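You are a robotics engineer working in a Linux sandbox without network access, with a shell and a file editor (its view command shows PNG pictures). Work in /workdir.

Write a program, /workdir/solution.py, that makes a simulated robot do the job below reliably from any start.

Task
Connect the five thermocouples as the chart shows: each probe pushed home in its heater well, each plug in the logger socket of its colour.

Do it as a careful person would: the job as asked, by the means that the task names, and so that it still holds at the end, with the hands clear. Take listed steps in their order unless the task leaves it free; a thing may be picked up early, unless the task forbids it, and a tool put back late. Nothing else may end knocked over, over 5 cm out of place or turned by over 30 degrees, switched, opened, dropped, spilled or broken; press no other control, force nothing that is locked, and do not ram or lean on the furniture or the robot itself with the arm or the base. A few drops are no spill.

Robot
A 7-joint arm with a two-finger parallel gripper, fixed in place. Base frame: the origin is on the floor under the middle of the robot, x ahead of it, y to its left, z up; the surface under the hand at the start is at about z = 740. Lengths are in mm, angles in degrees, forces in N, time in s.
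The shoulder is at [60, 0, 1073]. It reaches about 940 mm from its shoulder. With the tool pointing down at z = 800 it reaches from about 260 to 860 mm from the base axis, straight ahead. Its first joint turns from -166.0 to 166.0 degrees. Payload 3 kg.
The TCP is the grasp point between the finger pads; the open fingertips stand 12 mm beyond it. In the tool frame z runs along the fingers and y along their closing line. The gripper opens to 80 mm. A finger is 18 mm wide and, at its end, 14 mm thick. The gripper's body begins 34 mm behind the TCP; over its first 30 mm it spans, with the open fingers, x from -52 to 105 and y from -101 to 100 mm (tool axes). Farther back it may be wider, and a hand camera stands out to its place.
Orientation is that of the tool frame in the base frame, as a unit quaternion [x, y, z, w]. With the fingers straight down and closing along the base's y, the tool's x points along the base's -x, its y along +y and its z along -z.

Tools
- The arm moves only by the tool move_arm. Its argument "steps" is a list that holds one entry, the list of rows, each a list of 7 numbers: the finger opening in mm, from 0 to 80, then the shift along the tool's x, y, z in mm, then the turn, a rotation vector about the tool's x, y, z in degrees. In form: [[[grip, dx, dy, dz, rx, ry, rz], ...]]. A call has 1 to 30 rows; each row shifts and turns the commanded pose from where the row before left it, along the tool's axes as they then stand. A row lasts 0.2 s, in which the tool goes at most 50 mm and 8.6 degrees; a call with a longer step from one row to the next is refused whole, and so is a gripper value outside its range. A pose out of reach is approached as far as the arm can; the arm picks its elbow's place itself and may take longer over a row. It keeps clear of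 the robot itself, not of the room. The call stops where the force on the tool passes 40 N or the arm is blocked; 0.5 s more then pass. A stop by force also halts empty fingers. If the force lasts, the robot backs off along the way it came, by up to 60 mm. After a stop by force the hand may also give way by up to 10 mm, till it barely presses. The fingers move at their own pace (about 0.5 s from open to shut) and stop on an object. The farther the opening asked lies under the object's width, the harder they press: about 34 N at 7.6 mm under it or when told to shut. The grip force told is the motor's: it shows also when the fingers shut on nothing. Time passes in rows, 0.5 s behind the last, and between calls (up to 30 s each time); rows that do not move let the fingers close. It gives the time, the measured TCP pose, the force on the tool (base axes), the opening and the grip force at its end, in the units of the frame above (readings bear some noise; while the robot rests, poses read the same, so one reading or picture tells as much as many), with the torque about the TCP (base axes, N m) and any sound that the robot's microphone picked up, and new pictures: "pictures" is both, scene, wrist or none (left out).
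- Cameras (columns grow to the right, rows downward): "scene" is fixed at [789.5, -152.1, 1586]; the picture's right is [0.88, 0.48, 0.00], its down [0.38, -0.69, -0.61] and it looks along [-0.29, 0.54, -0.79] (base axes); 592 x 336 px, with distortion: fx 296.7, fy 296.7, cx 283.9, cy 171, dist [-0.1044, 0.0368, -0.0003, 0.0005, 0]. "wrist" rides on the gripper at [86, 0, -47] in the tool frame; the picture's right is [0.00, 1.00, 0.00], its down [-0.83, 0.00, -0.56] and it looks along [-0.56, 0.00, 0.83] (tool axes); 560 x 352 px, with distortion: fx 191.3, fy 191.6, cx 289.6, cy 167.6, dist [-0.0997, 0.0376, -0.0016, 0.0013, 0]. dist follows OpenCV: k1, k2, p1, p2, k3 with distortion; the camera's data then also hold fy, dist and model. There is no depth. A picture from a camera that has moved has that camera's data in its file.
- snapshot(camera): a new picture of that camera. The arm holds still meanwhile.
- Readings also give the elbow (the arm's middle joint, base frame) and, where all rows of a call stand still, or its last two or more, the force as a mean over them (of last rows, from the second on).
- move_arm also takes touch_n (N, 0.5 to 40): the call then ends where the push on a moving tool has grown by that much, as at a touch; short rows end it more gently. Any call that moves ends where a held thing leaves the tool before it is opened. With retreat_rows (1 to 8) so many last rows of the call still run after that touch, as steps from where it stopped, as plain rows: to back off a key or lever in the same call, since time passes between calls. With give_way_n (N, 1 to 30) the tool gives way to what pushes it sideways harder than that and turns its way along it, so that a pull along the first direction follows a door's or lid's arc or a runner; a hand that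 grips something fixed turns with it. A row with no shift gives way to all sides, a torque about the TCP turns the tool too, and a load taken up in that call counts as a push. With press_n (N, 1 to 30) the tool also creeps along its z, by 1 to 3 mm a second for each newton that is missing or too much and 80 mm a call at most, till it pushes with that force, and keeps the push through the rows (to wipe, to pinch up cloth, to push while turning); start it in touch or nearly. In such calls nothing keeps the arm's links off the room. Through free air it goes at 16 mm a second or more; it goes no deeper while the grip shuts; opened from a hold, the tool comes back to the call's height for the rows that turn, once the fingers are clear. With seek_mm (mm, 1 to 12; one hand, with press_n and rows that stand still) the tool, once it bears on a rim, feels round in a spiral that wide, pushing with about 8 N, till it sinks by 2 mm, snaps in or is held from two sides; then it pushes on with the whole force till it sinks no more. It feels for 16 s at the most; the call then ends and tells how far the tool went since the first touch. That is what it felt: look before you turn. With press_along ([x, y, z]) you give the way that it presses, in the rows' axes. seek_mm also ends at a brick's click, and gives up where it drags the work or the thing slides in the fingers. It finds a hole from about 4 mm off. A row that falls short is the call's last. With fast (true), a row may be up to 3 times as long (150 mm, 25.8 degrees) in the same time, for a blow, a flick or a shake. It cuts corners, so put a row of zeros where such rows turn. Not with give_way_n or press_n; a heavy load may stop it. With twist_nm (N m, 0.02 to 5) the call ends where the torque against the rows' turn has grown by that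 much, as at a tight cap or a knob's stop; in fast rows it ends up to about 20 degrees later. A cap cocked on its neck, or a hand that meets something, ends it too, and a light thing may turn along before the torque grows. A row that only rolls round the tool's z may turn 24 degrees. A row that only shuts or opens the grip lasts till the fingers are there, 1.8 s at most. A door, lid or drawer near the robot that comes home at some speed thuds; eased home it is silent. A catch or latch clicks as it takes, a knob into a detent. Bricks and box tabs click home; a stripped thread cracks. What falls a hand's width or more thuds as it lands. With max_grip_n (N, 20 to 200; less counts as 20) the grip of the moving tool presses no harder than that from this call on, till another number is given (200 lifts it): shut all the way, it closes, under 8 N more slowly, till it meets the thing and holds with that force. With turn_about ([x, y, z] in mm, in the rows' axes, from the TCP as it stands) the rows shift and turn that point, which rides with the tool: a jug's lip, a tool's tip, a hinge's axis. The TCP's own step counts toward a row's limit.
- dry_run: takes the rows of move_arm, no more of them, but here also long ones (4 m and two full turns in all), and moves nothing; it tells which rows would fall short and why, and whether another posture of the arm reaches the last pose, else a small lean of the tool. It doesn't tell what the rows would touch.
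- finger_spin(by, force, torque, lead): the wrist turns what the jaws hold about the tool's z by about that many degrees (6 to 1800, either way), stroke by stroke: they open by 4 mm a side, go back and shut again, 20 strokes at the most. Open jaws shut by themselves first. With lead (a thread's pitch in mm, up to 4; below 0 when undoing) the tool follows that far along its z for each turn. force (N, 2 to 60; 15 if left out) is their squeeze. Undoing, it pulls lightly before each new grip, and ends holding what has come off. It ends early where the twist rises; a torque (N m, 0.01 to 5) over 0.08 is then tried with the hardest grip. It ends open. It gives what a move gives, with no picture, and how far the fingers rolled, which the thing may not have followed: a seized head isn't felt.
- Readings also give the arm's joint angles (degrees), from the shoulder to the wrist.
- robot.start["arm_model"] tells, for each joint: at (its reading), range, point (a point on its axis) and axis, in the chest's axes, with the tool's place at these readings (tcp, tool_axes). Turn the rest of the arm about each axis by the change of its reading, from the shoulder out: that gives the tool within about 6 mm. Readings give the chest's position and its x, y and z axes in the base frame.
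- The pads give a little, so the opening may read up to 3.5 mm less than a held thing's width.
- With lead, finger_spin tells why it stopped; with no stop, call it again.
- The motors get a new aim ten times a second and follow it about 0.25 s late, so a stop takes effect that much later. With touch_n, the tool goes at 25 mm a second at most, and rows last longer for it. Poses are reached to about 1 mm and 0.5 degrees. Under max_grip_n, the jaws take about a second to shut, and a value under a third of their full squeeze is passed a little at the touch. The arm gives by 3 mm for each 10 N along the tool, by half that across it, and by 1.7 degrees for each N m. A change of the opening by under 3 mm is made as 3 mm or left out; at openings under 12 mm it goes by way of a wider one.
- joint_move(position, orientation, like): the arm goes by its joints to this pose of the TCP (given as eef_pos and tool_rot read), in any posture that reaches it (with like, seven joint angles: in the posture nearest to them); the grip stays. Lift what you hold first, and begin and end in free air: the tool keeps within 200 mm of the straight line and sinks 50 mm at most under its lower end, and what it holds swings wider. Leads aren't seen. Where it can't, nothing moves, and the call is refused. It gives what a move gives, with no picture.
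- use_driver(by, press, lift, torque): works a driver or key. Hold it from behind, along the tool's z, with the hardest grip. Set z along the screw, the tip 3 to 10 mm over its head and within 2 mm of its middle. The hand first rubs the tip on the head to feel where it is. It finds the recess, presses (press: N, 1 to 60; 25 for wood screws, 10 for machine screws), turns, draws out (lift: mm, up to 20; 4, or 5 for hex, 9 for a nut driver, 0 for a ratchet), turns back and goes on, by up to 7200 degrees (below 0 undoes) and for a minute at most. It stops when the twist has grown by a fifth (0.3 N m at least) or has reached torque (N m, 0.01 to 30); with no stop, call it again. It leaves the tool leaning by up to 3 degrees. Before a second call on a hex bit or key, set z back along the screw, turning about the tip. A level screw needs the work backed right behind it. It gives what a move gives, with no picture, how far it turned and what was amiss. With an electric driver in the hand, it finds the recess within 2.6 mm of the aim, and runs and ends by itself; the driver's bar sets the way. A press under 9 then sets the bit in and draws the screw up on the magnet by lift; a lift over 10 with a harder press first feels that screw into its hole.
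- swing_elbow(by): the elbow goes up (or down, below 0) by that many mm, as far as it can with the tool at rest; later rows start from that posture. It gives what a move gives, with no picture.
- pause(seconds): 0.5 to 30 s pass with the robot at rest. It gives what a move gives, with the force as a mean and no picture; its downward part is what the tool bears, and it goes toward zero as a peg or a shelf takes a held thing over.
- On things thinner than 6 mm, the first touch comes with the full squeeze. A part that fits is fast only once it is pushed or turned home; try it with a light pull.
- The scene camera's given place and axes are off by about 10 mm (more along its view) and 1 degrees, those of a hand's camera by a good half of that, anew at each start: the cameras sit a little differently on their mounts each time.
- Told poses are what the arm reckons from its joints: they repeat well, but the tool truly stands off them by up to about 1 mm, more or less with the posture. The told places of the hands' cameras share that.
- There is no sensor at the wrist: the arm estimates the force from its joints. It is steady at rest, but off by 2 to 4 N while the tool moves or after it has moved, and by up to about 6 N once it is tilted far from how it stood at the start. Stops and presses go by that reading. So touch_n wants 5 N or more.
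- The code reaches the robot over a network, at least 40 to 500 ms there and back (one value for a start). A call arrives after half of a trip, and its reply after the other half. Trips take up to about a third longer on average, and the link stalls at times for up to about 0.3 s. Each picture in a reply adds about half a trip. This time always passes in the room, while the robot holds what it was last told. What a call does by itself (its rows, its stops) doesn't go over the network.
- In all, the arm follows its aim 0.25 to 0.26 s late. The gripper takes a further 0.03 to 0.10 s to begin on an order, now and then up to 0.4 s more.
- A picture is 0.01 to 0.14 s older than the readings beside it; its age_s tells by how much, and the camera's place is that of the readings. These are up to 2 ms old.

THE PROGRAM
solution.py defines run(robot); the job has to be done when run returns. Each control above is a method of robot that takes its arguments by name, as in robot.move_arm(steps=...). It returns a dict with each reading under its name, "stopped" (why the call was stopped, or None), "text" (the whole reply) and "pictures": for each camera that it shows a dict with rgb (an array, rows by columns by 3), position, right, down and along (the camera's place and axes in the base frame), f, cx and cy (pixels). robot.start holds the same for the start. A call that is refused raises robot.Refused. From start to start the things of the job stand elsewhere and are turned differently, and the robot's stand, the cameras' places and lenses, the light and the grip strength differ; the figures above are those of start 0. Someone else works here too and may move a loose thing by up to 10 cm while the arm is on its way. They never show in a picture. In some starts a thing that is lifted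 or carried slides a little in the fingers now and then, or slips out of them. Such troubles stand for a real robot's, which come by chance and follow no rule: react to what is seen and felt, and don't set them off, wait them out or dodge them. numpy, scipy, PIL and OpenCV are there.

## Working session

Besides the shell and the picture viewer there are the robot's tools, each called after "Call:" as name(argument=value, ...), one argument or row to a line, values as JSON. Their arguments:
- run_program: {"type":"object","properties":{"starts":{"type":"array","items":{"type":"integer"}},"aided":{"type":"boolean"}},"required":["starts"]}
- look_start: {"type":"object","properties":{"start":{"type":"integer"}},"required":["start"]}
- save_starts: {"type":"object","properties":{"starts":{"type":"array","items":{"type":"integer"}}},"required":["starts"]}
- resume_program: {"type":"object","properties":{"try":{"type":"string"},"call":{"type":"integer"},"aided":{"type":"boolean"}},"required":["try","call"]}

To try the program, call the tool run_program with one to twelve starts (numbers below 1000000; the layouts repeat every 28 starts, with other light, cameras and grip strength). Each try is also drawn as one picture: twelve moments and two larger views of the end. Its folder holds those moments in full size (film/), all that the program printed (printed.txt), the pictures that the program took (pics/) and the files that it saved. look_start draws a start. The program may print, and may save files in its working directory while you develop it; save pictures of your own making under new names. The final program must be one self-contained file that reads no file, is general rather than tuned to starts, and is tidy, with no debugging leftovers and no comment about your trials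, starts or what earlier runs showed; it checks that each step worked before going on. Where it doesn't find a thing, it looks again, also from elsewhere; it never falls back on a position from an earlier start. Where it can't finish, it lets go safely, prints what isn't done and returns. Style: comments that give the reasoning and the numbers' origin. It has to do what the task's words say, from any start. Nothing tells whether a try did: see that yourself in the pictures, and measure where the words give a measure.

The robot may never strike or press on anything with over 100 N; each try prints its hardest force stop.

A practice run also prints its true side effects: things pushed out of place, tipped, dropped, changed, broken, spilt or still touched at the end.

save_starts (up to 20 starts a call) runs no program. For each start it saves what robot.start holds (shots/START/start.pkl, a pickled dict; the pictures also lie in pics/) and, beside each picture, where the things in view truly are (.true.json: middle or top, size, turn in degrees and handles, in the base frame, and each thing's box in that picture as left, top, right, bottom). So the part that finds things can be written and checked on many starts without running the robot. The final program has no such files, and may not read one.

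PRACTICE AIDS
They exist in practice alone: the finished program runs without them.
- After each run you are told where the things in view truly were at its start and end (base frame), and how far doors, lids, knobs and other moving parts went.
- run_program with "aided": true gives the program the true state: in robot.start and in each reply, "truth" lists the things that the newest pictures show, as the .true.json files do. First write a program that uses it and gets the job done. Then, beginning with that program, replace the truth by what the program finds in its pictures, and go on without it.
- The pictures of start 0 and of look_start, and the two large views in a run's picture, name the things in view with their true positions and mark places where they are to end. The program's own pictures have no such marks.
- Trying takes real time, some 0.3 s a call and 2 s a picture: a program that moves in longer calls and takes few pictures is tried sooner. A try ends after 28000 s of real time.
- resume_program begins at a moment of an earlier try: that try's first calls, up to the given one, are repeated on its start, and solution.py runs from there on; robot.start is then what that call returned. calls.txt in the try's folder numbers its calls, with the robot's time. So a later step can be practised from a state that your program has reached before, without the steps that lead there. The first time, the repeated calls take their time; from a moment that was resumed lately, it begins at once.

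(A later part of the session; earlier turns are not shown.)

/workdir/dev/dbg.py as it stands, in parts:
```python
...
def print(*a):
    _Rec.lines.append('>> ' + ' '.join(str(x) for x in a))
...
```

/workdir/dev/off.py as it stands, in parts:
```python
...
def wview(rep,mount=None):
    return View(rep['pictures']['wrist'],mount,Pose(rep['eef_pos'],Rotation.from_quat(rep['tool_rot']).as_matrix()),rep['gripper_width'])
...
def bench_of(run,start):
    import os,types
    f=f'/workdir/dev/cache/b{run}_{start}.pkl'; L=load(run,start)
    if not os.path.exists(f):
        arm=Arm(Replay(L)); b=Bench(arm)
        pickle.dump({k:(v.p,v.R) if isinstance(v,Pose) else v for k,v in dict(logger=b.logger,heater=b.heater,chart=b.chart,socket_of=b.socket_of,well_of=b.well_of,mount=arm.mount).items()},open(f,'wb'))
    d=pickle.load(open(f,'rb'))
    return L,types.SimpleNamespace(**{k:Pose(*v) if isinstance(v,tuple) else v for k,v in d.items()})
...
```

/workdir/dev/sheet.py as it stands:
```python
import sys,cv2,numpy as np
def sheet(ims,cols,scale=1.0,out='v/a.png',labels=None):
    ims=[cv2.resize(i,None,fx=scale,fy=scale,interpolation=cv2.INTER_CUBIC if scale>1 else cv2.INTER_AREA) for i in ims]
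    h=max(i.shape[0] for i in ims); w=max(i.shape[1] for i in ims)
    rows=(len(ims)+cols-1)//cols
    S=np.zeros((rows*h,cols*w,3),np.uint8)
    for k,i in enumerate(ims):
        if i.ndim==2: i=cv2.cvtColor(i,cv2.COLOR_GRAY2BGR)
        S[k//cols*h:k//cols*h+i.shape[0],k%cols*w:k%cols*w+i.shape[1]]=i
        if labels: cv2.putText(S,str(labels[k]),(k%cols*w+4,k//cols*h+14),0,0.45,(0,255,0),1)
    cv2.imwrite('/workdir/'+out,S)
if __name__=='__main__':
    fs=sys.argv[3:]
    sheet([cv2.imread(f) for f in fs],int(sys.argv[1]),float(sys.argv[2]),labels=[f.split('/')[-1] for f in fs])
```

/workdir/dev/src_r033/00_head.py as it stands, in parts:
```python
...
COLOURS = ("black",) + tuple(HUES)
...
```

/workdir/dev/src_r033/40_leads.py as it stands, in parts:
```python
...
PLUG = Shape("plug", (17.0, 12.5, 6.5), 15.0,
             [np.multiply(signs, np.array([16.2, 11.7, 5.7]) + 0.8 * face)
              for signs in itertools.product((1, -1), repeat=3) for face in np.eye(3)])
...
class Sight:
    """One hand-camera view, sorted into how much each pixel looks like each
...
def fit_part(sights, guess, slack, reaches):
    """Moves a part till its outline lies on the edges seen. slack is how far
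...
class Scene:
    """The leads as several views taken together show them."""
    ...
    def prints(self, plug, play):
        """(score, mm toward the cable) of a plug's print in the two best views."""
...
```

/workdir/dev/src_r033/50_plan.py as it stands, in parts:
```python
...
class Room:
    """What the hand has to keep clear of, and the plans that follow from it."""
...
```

View /workdir/v/a.png

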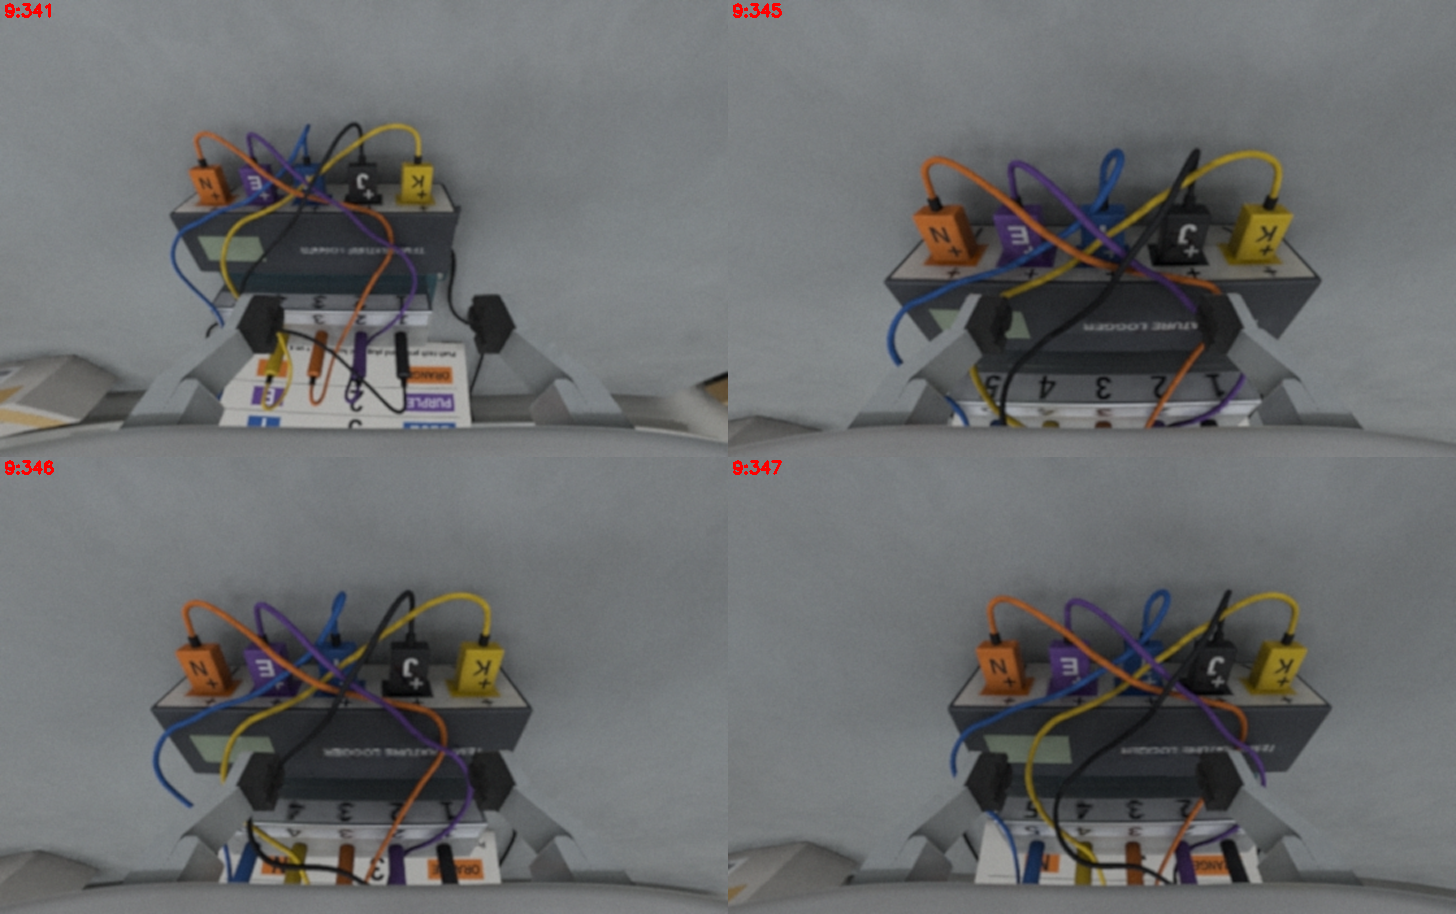

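```bash
cd /workdir; sed -n 1,290p src/40_leads.py; cat dev/off.py; cat dev/t38.py
```

```text
# ---------------------------------------------------------------- the leads

class Shape:
    """The coloured body of a plug or probe. Its frame lies in its middle,
    with x toward the metal nose (pins or tip) and the cable at the other end."""

    def __init__(self, name, half, nose, outline):
        self.name, self.half, self.nose = name, np.array(half), nose
        self.corners = np.array(outline, float)


RELIEF, RELIEF_RADIUS, PIN_RADIUS = 8.0, 3.5, 2.0
CABLE_RADIUS, CABLE_LENGTH = 1.75, 400.0
# Sizes from hand-camera pictures; the edges are rounded by about a millimetre.
PLUG = Shape("plug", (17.0, 12.5, 6.5), 15.0,
             [np.multiply(signs, np.array([16.2, 11.7, 5.7]) + 0.8 * face)
              for signs in itertools.product((1, -1), repeat=3) for face in np.eye(3)])
PROBE = Shape("probe", (22.5, 7.0, 7.0), 36.0,
              [(end * x, r * np.cos(a), r * np.sin(a)) for end in (1, -1)
               for x, r in ((22.5, 6.2), (21.7, 7.0)) for a in np.radians(np.arange(0, 360, 15))])

# The top of a plug bears a + and the thermocouple type that goes with its
# colour: (white or dark ink, strokes), in mm with the pins pointing up.
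PLUS = [[(-9, -8), (-1, -8)], [(-5, -12), (-5, -4)]]
LETTERS = {"black": (1, [[(-1, -1), (3, -1), (3, 8), (0, 10), (-4, 8)]]),
           "orange": (-1, [[(-4, 10), (-4, 0), (4, 10), (4, 0)]]),
           "yellow": (-1, [[(-4, -1), (-4, 10)], [(3, -1), (-2, 4), (4, 10)]]),
           "blue": (1, [[(-4, -1), (4, -1)], [(0, -1), (0, 10)]]),
           "purple": (1, [[(4, -1), (-4, -1), (-4, 10), (4, 10)], [(-4, 4.5), (3, 4.5)]])}
FREE_ENOUGH = 200.0
TRACE_STEP = 5.0


class Part:
    """A plug or probe as seen. match is 1 where its outline fits perfectly;
    free is the length from its nose on that no other lead lies on."""

    def __init__(self, colour, shape, pose, match=0.0):
        self.colour, self.shape, self.pose, self.match = colour, shape, pose, match
        self.free = FREE_ENOUGH

    @property
    def key(self):
        return self.colour, self.shape

    @property
    def covered(self):
        """A cable across a plug would ride along on it; off a probe's tip it slides."""
        return self.shape is PLUG and self.free < PLUG.nose + 2 * PLUG.half[0]

    @property
    def tilt(self):
        return angle_between(self.pose.z, UP)

    @property
    def tail(self):
        return self.pose.at(-self.shape.half[0] - RELIEF, 0, 0)

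    def reversed(self):
        return Part(self.colour, self.shape, self.pose @ upright(np.zeros(3), 180), self.match)

    def box(self, cable=0.0):
        return Box(self.pose, -self.shape.half - [RELIEF + cable, 0, 0], self.shape.half)


class Sight:
    """One hand-camera view, sorted into how much each pixel looks like each
    lead (0 to 1; NaN where the view cannot tell)."""

    def __init__(self, view, bench):
        self.view = view
        rows, columns = view.rgb.shape[:2]
        pixels = np.dstack(np.meshgrid(np.arange(columns), np.arange(rows))).astype(float)
        flat = (pixels - view.centre) / view.focal
        for _ in range(6):
            flat += 0.8 * (pixels - view.distorted(flat)) / view.focal
        eye, rays = view.pose.p, np.dstack([flat, np.ones((rows, columns))]) @ view.pose.R.T

        def shows(box, margin):
            return np.isfinite(box.depth(eye, rays, margin))

        on = {name: shows(box, 2.0) for name, box in fixtures(bench).items()}
        inner = view.opening / 2
        hand = shows(Box(view.tool, (-30, -104, -100), (20, 104, -34)), 1.0)
        for side in (1, -1):
            hand |= shows(Box(view.tool, (-10, side * inner, -9), (10, side * (inner + 14), 12)), 1.0)
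            hand |= shows(Box(view.tool, (-10, side * (inner + 4), -34), (10, side * (inner + 27), -6)), 1.0)
        ground = bench.logger.to_local(
            eye + rays * ((eye[2] - TABLE_Z) / np.maximum(-rays[..., 2:], 1e-3)))
        near = (ground[..., 0] < 380) & (np.abs(ground[..., 1]) < 640)
        table = near & (ground[..., 0] > TABLE_EDGE) & ~hand & ~np.any(list(on.values()), 0)

        # The grey top gives the white balance and, smoothed, the local light.
        if table.mean() > 0.08:
            bench.grey = np.median(view.rgb[table], 0)
        rgb = view.rgb / bench.grey
        hue, chroma = hue_and_chroma(rgb)
        grey, strength = rgb.mean(-1), chroma / (rgb.max(-1) + 0.15)
        bare = np.float32(table & (strength < 0.1) & (grey > 0.6))
        light = ((cv2.GaussianBlur(grey * bare, (0, 0), 14) + 1e-3)
                 / (cv2.GaussianBlur(bare, (0, 0), 14) + 1e-3))
        self.rgb = rgb
        # Black has a third of the top's brightness; shadows keep over three quarters.
        self.looks = {name: np.clip((strength - 0.07) / (SATURATIONS[name] - 0.07), 0, 1)
                      * np.clip((HUE_RANGES[name] - np.abs(wrap(hue - middle))) / 4 + 0.5, 0, 1)
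                      for name, middle in HUES.items()}
        self.looks["black"] = (np.clip((0.82 - grey / light) / 0.38, 0, 1)
                               * np.clip((0.3 - strength) / 0.12, 0, 1))
        for name, image in self.looks.items():
            y = (2 - bench.socket_of[name]) * SOCKET_PITCH
            patch = Box(bench.logger, (0, y - 18, SOCKET_HEIGHT - 11), (0, y + 18, SOCKET_HEIGHT + 11))
            hidden = ~table if name == "black" else (on["chart"] & ~on["heater"]) | shows(patch, 1.5)
            image[hidden | hand] = np.nan
            self.looks[name] = np.float32(image)

    def sample(self, colour, pixels):
        rows, columns = self.rgb.shape[:2]
        inside = ((pixels >= 0) & (pixels <= [columns - 1, rows - 1])).all(-1)
        return np.where(inside, self.view.sample(pixels, self.looks[colour]), np.nan)

    def outline(self, shape, pose):
        """Points on the body's outline (in its frame), their pixels and normals."""
        corners = self.view.pixels(pose.to_world(shape.corners))
        ring = cv2.convexHull(np.float32(corners), returnPoints=False).ravel()
        ring = np.r_[ring, ring[0]]
        sides = np.diff(corners[ring], axis=0)
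        lengths = np.linalg.norm(sides, axis=1) + 1e-6
        around = np.r_[0, np.cumsum(lengths)]
        stations = (np.arange(64) + 0.5) / 64 * around[-1]
        points = np.stack([np.interp(stations, around, c) for c in shape.corners[ring].T], 1)
        side = np.searchsorted(around, stations) - 1
        normals = sides[side, ::-1] * [1, -1] / lengths[side, None]
        return points, self.view.pixels(pose.to_world(points)), normals

    def edges(self, part, reach):
        """Where the part's colour ends, within reach pixels of its outline:
        the outline's points, the edge pixels, the normals and the contrasts."""
        points, pixels, normals = self.outline(part.shape, part.pose)
        offsets = np.arange(-reach - 2.5, reach + 2.6, 0.5)
        profile = self.sample(part.colour, pixels[:, None] + offsets[:, None] * normals[:, None])
        windows = np.lib.stride_tricks.sliding_window_view(profile, 11, axis=1)
        steps = (windows * np.repeat([0.25, 0, -0.25], [4, 3, 4])).sum(-1)
        best = np.nan_to_num(steps - 0.03 * np.abs(offsets[5:-5]), nan=-9).argmax(1)
        each = np.arange(len(best))
        falls = np.clip(-np.diff(windows[each, best], axis=1), 0, None) ** 2 + 1e-6
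        shift = offsets[5 + best] + falls @ np.arange(-2.25, 2.5, 0.5) / falls.sum(1)
        known = np.isfinite(steps[:, steps.shape[1] // 2])
        return (points[known], (pixels + shift[:, None] * normals)[known], normals[known],
                np.clip(steps[each, best][known], 0, 1))

    def probe_out(self, seat):
        """How far a probe stands out of its well, by its handle seen from the
        side; None if it is not there. Its colour is sampled on the spot, as it
        may be in the hand's shadow."""
        pose, (length, radius, _) = seat.pose, PROBE.half
        xs, ys = span(-13, 13, 0.25), span(-length - PROBE.nose - 9, length + 13, 0.25)
        across = unit(np.cross(pose.x, pose.p - self.view.pose.p))
        rgb = self.view.at(grid(pose.p, across, pose.x, xs, ys), self.rgb)
        own = np.median(rgb[abs(ys + 8) < 12][:, abs(xs) < 4], (0, 1))
        unlike = np.clip(np.linalg.norm(np.log((rgb + 0.17) / (own + 0.17)), axis=-1), 0, 1)

        def rise(first, last, most):
            """How well a stretch of the handle's outline matches, and how far above its place."""
            x, y = np.meshgrid(span(-10, 10, 0.25), span(first, last, 0.25))
            relief = (abs(x) < RELIEF_RADIUS) & (y < 0)
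            body = (abs(x) < radius) & (abs(y) < length) | relief & (seat.colour == "black")
            rows = (ys >= first - most) & (ys < last + 3.5)
            score, (row, _) = best_match(unlike[rows], cv2.GaussianBlur(np.float32(~body), (0, 0), 2))
            return score, float(y.mean() - ys[rows][row])

        score, out = rise(-length - 9, length + 9, PROBE.nose)
        if out < 6:
            # The top alone tells it more finely, as a cable under the foot has the handle's colour.
            score, out = rise(-length - 4, -length + 12, 8)
            out += 1      # the rounded edge makes the top look lower than it is
        return out if score > 0.55 and own.min() < 0.55 and out > -1.8 else None


def fit_part(sights, guess, slack, reaches):
    """Moves a part till its outline lies on the edges seen. slack is how far
    the guess may be off along and about its own axes."""
    slack = np.array(slack, float)
    part, v = Part(guess.colour, guess.shape, guess.pose), np.zeros(6)

    def moved(v):
        return guess.pose @ Pose(v[:3], turn(v[3:]))

    for reach in reaches:
        found = [(sight.view, *sight.edges(part, reach)) for sight in sights]

        def misfit(v):
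            pose = moved(v)
            return np.concatenate([((view.pixels(pose.to_world(points)) - edge) * normals).sum(1)
                                   for view, points, edge, normals, _ in found])

        contrast = np.concatenate([f[-1] for f in found])
        for _ in range(3):
            errors = misfit(v)
            slopes = np.stack([(misfit(v + 0.01 * d) - errors) / 0.01 for d in np.eye(6)], 1)
            weights = contrast ** 2 / (1 + (errors / (0.25 * reach + 0.2)) ** 2)
            v = v - np.linalg.solve(slopes.T * weights @ slopes + np.diag(slack ** -2),
                                    slopes.T @ (weights * errors) + v / slack ** 2)
        part.pose = moved(v)
    contrast = np.concatenate([sight.edges(part, 0.5)[-1] for sight in sights])
    # An outline that is mostly hidden proves little.
    part.match = float(contrast.sum() / max(len(contrast), 32 * min(len(sights), 3)))
    return part


class Scene:
    """The leads as several views taken together show them."""

    def __init__(self, sights, bench):
        self.sights, self.bench = sights, bench

    def looks(self, colour, points, unknown=0.0, beside=None):
        """How much the points look like a lead in all views that show them
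        (beside a box, if one is given). One view tells no depth, so above the
        table it takes two."""
        values = np.array([s.sample(colour, s.view.pixels(points)) for s in self.sights])
        if beside is not None:
            eyes = [s.view.pose.p for s in self.sights]
            values[np.isfinite([beside.depth(eye, points - eye, 2.0) for eye in eyes])] = np.nan
        count = np.isfinite(values).sum(0)
        mean = np.nansum(np.sqrt(np.abs(values)), 0) / np.maximum(count, 1)
        return np.where(count > (points[..., 2] > TABLE_Z + 9), mean ** 2, unknown)

    def spots(self, colour, shape, height):
        """Poses of the most likely bodies lying level at this height."""
        step, logger = 2.0, self.bench.logger
        plane = grid(logger.at(0, 0, height), logger.x, logger.y,
                     span(TABLE_EDGE - 20, 330, step), span(-620, 620, step))
        seen = np.float32(self.looks(colour, plane))
        x, y = np.meshgrid(*[step * np.arange(-16, 17)] * 2)
        yaws, scores = np.arange(0, 180, 10), []
        for yaw in yaws:
            c, s, _ = level(yaw)
            beyond = np.maximum(abs(c * x + s * y) - shape.half[0], abs(c * y - s * x) - shape.half[1])
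            # The middle of a plug is left out, as its letter is printed there.
            rim, around = (beyond < -0.5) & (beyond > -7.5), (beyond > 3) & (beyond < 7)
            scores.append(cv2.filter2D(seen, -1, np.float32(rim / rim.sum() - around / around.sum())))
        scores = np.array(scores)
        for _ in range(8):
            k, row, column = np.unravel_index(scores.argmax(), scores.shape)
            if scores[k, row, column] < 0.3:
                return
            yield upright(plane[row, column], azimuth_of(logger.x) + yaws[k])
            alike = np.abs(wrap(2 * (yaws - yaws[k]))) < 90
            scores[alike[:, None, None] & (np.linalg.norm(plane - plane[row, column], axis=-1) < 18)] = 0

    def fit(self, colour, shape, pose):
        roll = 2 if shape is PLUG else 0.01
        slack = (9, 9, 6, roll, 12 if pose.p[2] > TABLE_Z + 15 else 2, 20)
        part = fit_part(self.sights, Part(colour, shape, pose), slack, (4, 3, 2, 1.5))
        # Shading biases the height by up to 2.5 mm; what is that near the table lies on it.
        flat = upright(part.pose.p * [1, 1, 0] + UP * (TABLE_Z + shape.half[2]), azimuth_of(part.pose.x))
        if abs(part.pose.p[2] - flat.p[2]) < 3 and part.tilt < 4:
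            return fit_part(self.sights, Part(colour, shape, flat), (3, 3, 0.01, 0.01, 0.01, 3), (2, 1.5))
        for _ in range(2):
            part = fit_part(self.sights, part, (4, 4, 4, 3 * roll, 20, 6), (3, 2, 1.5))
        return part

    def find(self, colour, shape):
        """The part on the table, else on top of the equipment, else None."""
        other = PROBE if shape is PLUG else PLUG
        for floor in (0.0, LOGGER_SIZE[2], WELL_HEIGHT, 20.0, 41.0):
            spots = list(self.spots(colour, shape, floor + shape.half[2]))
            fits = [self.fit(colour, shape, pose) for pose in spots]
            if shape is PLUG:
                read = [(self.imprint(way), way) for part in fits if part.match > 0.35
                        for way in (part, part.reversed())]
                read = [(score + way.match, way) for score, way in read if score > MIN_IMPRINT]
                if read:
                    return max(read, key=lambda pair: pair[0])[1]
                on_edge = Pose(UP * (shape.half[1] - shape.half[2]), turn([90, 0, 0]))
                fits += [self.fit(colour, shape, pose @ on_edge) for pose in spots]
            for part in sorted(fits, key=self.merit, reverse=True):
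                if (self.merit(part) > MIN_MATCH and part.pose.p[2] > TABLE_Z + 2
                        and part.match > self.fit(colour, other, part.pose).match):
                    return max((part, part.reversed()), key=self.tail_evidence)
        return None

    def merit(self, part):
        """A mains cord with its shadow has the outline of a black probe, but is
        not black all across: real bodies are, to 0.85, and cords to under 0.5."""
        stripes = grid(part.pose.p, part.pose.x, np.cross(UP, part.pose.x), span(-15, 15, 3), span(-5, 5, 2.5))
        solid = self.looks("black", stripes, 0.5).mean(1).min() / 0.85 if part.colour == "black" else 1
        return part.match * min(solid, 1)

    def prints(self, plug, play):
import sys,pickle,glob,json,time
sys.path.insert(0,'/workdir/dev')
from sheet import sheet
for _f in sorted(glob.glob('/workdir/src/*.py')): exec(compile(open(_f).read(),_f,'exec'))
def load(run,start='*'):
    L=pickle.load(open(glob.glob(f'/workdir/runs/{int(run):03d}_start{start}/log.pkl')[0],'rb'))
    for _,_,rep in L:
        for p in (rep.get('pictures') or {}).values():
            if 'png' in p: p['rgb']=cv2.imdecode(p['png'],1)
    return L
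def wview(rep,mount=None):
    return View(rep['pictures']['wrist'],mount,Pose(rep['eef_pos'],Rotation.from_quat(rep['tool_rot']).as_matrix()),rep['gripper_width'])
def bgr(a): return np.uint8(np.clip(a,0,255))[...,::-1].copy()
class Replay:
    """Feeds logged replies back, to rebuild Arm and Bench offline."""
    class Refused(Exception): pass
    def __init__(s,L): s.L=L; s.start=L[0][2]; s.i=0
    def __getattr__(s,name):
        def call(**kw):
            s.i+=1; assert s.L[s.i][0]==name,(s.i,name,s.L[s.i][0]); return s.L[s.i][2]
        return call
def bench_of(run,start):
    import os,types
    f=f'/workdir/dev/cache/b{run}_{start}.pkl'; L=load(run,start)
    if not os.path.exists(f):
        arm=Arm(Replay(L)); b=Bench(arm)
        pickle.dump({k:(v.p,v.R) if isinstance(v,Pose) else v for k,v in dict(logger=b.logger,heater=b.heater,chart=b.chart,socket_of=b.socket_of,well_of=b.well_of,mount=arm.mount).items()},open(f,'wb'))
    d=pickle.load(open(f,'rb'))
    return L,types.SimpleNamespace(**{k:Pose(*v) if isinstance(v,tuple) else v for k,v in d.items()})
BGR=dict(black=(0,255,0),yellow=(0,255,255),orange=(0,128,255),blue=(255,128,0),purple=(255,0,200))
def paint(s):
    im=np.zeros(s.rgb.shape)
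    for c,e in s.looks.items(): im+=np.nan_to_num(e)[...,None]*BGR[c]
    im+=np.isnan(s.looks['black'])[...,None]*40+np.isnan(s.looks['blue'])[...,None]*40
    return np.uint8(np.clip(im,0,255))
def draw(s,parts=(),cables=(),k=2):
    im=cv2.resize(bgr(s.view.rgb),None,fx=k,fy=k,interpolation=cv2.INTER_CUBIC)
    P=lambda q:np.int32(np.round(((np.clip(q,-999,1999)+.5)*k-.5)*8))
    for p in parts:
        if p is None: continue
        cv2.polylines(im,[P(s.outline(p.shape,p.pose)[1])],True,(0,255,0),1,cv2.LINE_AA,3)
        cv2.polylines(im,[P(s.view.pixels(p.pose.to_world([[p.shape.half[0],0,0],[p.shape.half[0]+p.shape.nose,0,0]])))],False,(0,0,255),1,cv2.LINE_AA,3)
    for c in cables:
        for q in P(s.view.pixels(c)): cv2.circle(im,tuple(map(int,q)),8,(255,255,255),-1,cv2.LINE_AA,3)
    return im
def debug(*a): pass
def truly(*a): return ''
PICTURES=SPARE='wrist'
def pose_of(r): return Pose(r['eef_pos'],Rotation.from_quat(r['tool_rot']).as_matrix())
def state(run,start,call,n=3):
    """bench, scene, room and arm stop as they were at the survey that ended with this call"""
    import re
    L,b=bench_of(run,start)
    idx=[i for i in range(call+1) if (L[i][2].get('pictures') or {}).get('wrist') and not (i+1<=call and L[i+1][0]=='joint_move')][-n:]
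    sc=Scene([Sight(wview(L[i][2],b.mount),b) for i in idx],b); room=Room(b); k=None; c=0
    for l in open(glob.glob(f'/workdir/runs/{int(run):03d}_start{start}/trace.txt')[0]):
        if l[0].isdigit(): c=int(l.split()[0])
        if c>call: break
        if l.startswith('>> =='): w=l.split(); k=(w[2],PLUG if w[3]=='plug' else PROBE)
        if l.startswith('>> pushed') and 'snap' in l: room.seated[k]=room.seat(*k)
    for key in itertools.product(COLOURS,(PLUG,PROBE)):
        if key not in room.seated:
            p=sc.find(*key)
            if p: room.loose[key]=p
    P=pose_of(L[idx[-1]][2])
    return L,b,sc,room,(P,winding(P)),room.loose.get(k)
from off import *
# zooms on the heater: t38.py RUN COLS start:call[s] ...
ims=[];lab=[];k=None; cols=int(sys.argv[2])
for a in sys.argv[3:]:
    cam='scene' if a.endswith('s') else 'wrist'; w=list(map(int,a.rstrip('s').split(':'))); run,st,c=w if len(w)==3 else [int(sys.argv[1])]+w
    if k!=(run,st):
        k=(run,st)
        try: L,b=bench_of(run,st)
        except Exception: b=bench_of(int(sys.argv[1]),st)[1]; L=load(run,st)
    while not (L[c][2].get('pictures') or {}).get(cam): c-=1
    fr=b.heater; W=1600//cols; xs=np.linspace(-150,150,W); ys=np.linspace(-130,110,int(W*.8))
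    v=wview(L[c][2],b.mount) if cam=='wrist' else View(L[c][2]['pictures']['scene'])
    mid=fr.to_world(WELLS[2]); down=unit(np.cross(mid-v.pose.p,-fr.y))
    ims.append(bgr(v.at(grid(mid,-fr.y,down,xs,ys))*1.1)); lab.append(f'{st}:{c}')
sheet(ims,cols,1,labels=lab)
```

```bash
cd /workdir/dev && cat > t40.py <<'EOF'
from off import *
import re
for run,st in [(33,s) for s in (9,1,7,18,12,11,14,20)]:
    L,b=bench_of(run,st); room=Room(b); c=0; insp=None; outs=[]; k=None
    for l in open(f'/workdir/runs/{run:03d}_start{st}/trace.txt'):
        if l[0].isdigit(): c=int(l.split()[0])
        if l.startswith('>> inspect') and insp is None: insp=c
        if l.startswith('>> =='): w=l.split(); k=w[3]
        if l.startswith('>> out') and (k=='plug' or (insp and st==9 and c<348)): outs.append(c)
    idx=[i for i in range(insp+1) if (L[i][2].get('pictures') or {}).get('wrist') and not L[i+1][0]=='joint_move'][-5:-2]
    for name,ii in [('insp',idx)]+[(o,[o]) for o in (outs[:1]+outs[4:8])]:
        sights=[Sight(wview(L[i][2],b.mount),b) for i in ii]; row=''
        for col in COLOURS:
            seat=room.seat(col,PLUG); p=fit_part(sights,seat,(6,.3,.3,.01,.01,.3),(4,2,1.5))
            sc,o=Scene(sights,b).prints(seat,8)
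            row+=' | %s %.1f m%.2f (%.1f s%.2f)'%(col[:3],(seat.pose.p-p.pose.p)@seat.pose.x,p.match,o+1,sc)
        print(st,name,row)
EOF
python3 t40.py
```

```text
9 insp  | bla -0.5 m0.35 (0.2 s0.88) | yel -1.3 m0.86 (-0.2 s0.79) | ora -1.3 m0.86 (-0.8 s0.77) | blu -1.7 m0.38 (0.2 s0.32) | pur -2.2 m0.66 (0.0 s0.74)
9 53  | bla -0.8 m0.51 (0.5 s0.88) | yel 0.0 m0.00 (-4.5 s0.00) | ora 0.0 m0.00 (0.5 s0.25) | blu 0.0 m0.00 (6.5 s0.12) | pur 0.0 m0.00 (0.0 s0.13)
9 180  | bla 0.0 m0.00 (-0.5 s0.91) | yel 0.1 m0.75 (-0.5 s0.74) | ora -1.3 m0.68 (-1.0 s0.64) | blu -0.7 m0.69 (-0.5 s0.89) | pur -1.3 m0.71 (-1.0 s0.84)
9 345  | bla 0.1 m0.20 (0.5 s0.90) | yel -0.8 m0.81 (0.0 s0.81) | ora -1.0 m0.80 (-0.5 s0.77) | blu -0.9 m0.48 (1.0 s0.37) | pur -1.1 m0.57 (0.0 s0.73)
9 346  | bla -0.3 m0.28 (0.5 s0.88) | yel -1.0 m0.82 (0.0 s0.77) | ora -1.2 m0.84 (0.0 s0.75) | blu -1.1 m0.41 (8.0 s0.15) | pur -1.3 m0.54 (0.0 s0.67)
9 347  | bla 0.1 m0.28 (0.5 s0.91) | yel -0.9 m0.85 (0.0 s0.82) | ora -0.8 m0.81 (0.0 s0.70) | blu -1.2 m0.33 (-0.5 s0.33) | pur -1.3 m0.59 (0.0 s0.74)
1 insp  | bla -0.4 m0.46 (0.5 s0.84) | yel -0.9 m0.88 (0.2 s0.86) | ora -1.1 m0.88 (-0.2 s0.88) | blu -2.4 m0.42 (0.2 s0.81) | pur -1.6 m0.72 (0.5 s0.71)
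1 35  | bla -0.8 m0.53 (0.0 s0.89) | yel 0.0 m0.00 (-7.0 s-0.03) | ora 0.0 m0.00 (0.0 s0.25) | blu 0.0 m0.00 (7.0 s0.17) | pur 0.0 m0.00 (0.0 s0.15)
1 211  | bla -0.6 m0.39 (0.5 s0.91) | yel -0.3 m0.81 (0.5 s0.77) | ora -1.1 m0.80 (0.0 s0.88) | blu -0.8 m0.75 (0.5 s0.89) | pur -1.1 m0.74 (0.0 s0.91)
7 insp  | bla -0.6 m0.26 (0.2 s0.64) | yel -1.2 m0.84 (-0.2 s0.87) | ora -1.3 m0.88 (-0.5 s0.84) | blu -2.1 m0.48 (0.2 s0.84) | pur -2.1 m0.70 (0.2 s0.87)
7 54  | bla -0.2 m0.47 (0.5 s0.88) | yel 0.0 m0.00 (-2.5 s-0.01) | ora 0.0 m0.00 (0.5 s0.23) | blu 0.0 m0.00 (8.0 s0.16) | pur 0.0 m0.00 (1.5 s0.16)
7 152  | bla -0.5 m0.32 (0.5 s0.89) | yel -0.8 m0.80 (0.0 s0.76) | ora -1.2 m0.83 (0.0 s0.87) | blu -0.9 m0.74 (0.5 s0.86) | pur -1.2 m0.78 (0.0 s0.91)
18 insp  | bla -0.6 m0.27 (0.2 s0.77) | yel -1.0 m0.83 (0.0 s0.79) | ora -1.1 m0.84 (-0.5 s0.77) | blu -2.0 m0.41 (0.2 s0.71) | pur -1.7 m0.59 (0.0 s0.66)
18 35  | bla 0.0 m0.00 (-0.5 s0.92) | yel -0.0 m0.00 (-7.0 s0.11) | ora 0.0 m0.00 (5.5 s0.19) | blu 0.0 m0.00 (9.0 s-0.06) | pur 0.0 m0.00 (9.0 s-0.01)
18 165  | bla -0.6 m0.43 (0.5 s0.91) | yel -1.1 m0.56 (9.0 s0.23) | ora -0.4 m0.76 (0.0 s0.63) | blu -0.7 m0.73 (0.5 s0.89) | pur -0.9 m0.71 (0.0 s0.82)
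12 insp  | bla -0.5 m0.42 (0.5 s0.92) | yel -1.0 m0.89 (0.2 s0.85) | ora -1.4 m0.70 (-0.2 s0.81) | blu -2.8 m0.56 (0.2 s0.79) | pur -1.4 m0.51 (0.2 s0.66)
12 53  | bla -0.6 m0.54 (0.5 s0.90) | yel 0.0 m0.00 (-7.0 s-0.03) | ora 0.0 m0.00 (0.0 s0.22) | blu 0.0 m0.00 (7.0 s0.16) | pur 0.0 m0.00 (0.0 s0.16)
12 215  | bla -0.6 m0.36 (0.5 s0.90) | yel -0.5 m0.81 (0.0 s0.76) | ora -1.1 m0.53 (0.0 s0.23) | blu -1.0 m0.78 (0.5 s0.86) | pur -1.3 m0.80 (0.0 s0.89)
11 insp  | bla -0.2 m0.39 (0.5 s0.89) | yel -0.8 m0.88 (0.0 s0.85) | ora -1.2 m0.88 (0.0 s0.81) | blu -2.6 m0.50 (0.8 s0.62) | pur -1.9 m0.54 (0.0 s0.67)
11 55  | bla -0.6 m0.54 (0.5 s0.88) | yel 0.0 m0.00 (-3.0 s0.03) | ora 0.0 m0.00 (0.0 s0.47) | blu 0.0 m0.00 (1.0 s0.11) | pur 0.0 m0.00 (0.0 s0.14)
11 180  | bla -0.4 m0.38 (0.5 s0.89) | yel -0.1 m0.81 (0.5 s0.73) | ora -0.9 m0.81 (0.5 s0.84) | blu -0.9 m0.81 (0.5 s0.83) | pur -1.1 m0.81 (0.5 s0.89)
14 insp  | bla -0.4 m0.42 (0.8 s0.93) | yel -0.5 m0.88 (0.0 s0.86) | ora -0.9 m0.89 (0.0 s0.85) | blu -1.3 m0.46 (0.5 s0.77) | pur -1.4 m0.75 (0.8 s0.74)
14 55  | bla -0.5 m0.41 (0.5 s0.89) | yel 0.0 m0.00 (-7.0 s-0.08) | ora 0.0 m0.00 (1.5 s0.29) | blu 0.0 m0.00 (1.5 s0.13) | pur 0.0 m0.00 (1.0 s0.13)
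14 167  | bla -0.6 m0.33 (0.0 s0.88) | yel -0.7 m0.78 (0.0 s0.67) | ora -1.2 m0.78 (-0.5 s0.75) | blu -0.8 m0.76 (0.5 s0.85) | pur -1.0 m0.63 (0.0 s0.89)
20 insp  | bla -0.5 m0.37 (0.5 s0.87) | yel -0.9 m0.90 (0.0 s0.87) | ora -1.3 m0.74 (-0.2 s0.79) | blu -2.4 m0.69 (0.5 s0.77) | pur -2.0 m0.67 (0.0 s0.74)
20 55  | bla -0.6 m0.52 (0.5 s0.87) | yel 0.0 m0.00 (-7.0 s-0.04) | ora 0.0 m0.00 (-0.5 s0.21) | blu 0.0 m0.00 (0.5 s0.12) | pur 0.0 m0.00 (-0.5 s0.11)
20 198  | bla -0.5 m0.35 (0.5 s0.87) | yel -0.5 m0.82 (0.5 s0.66) | ora -1.2 m0.82 (-0.5 s0.82) | blu -0.7 m0.77 (0.5 s0.84) | pur -1.3 m0.82 (0.0 s0.89)
```

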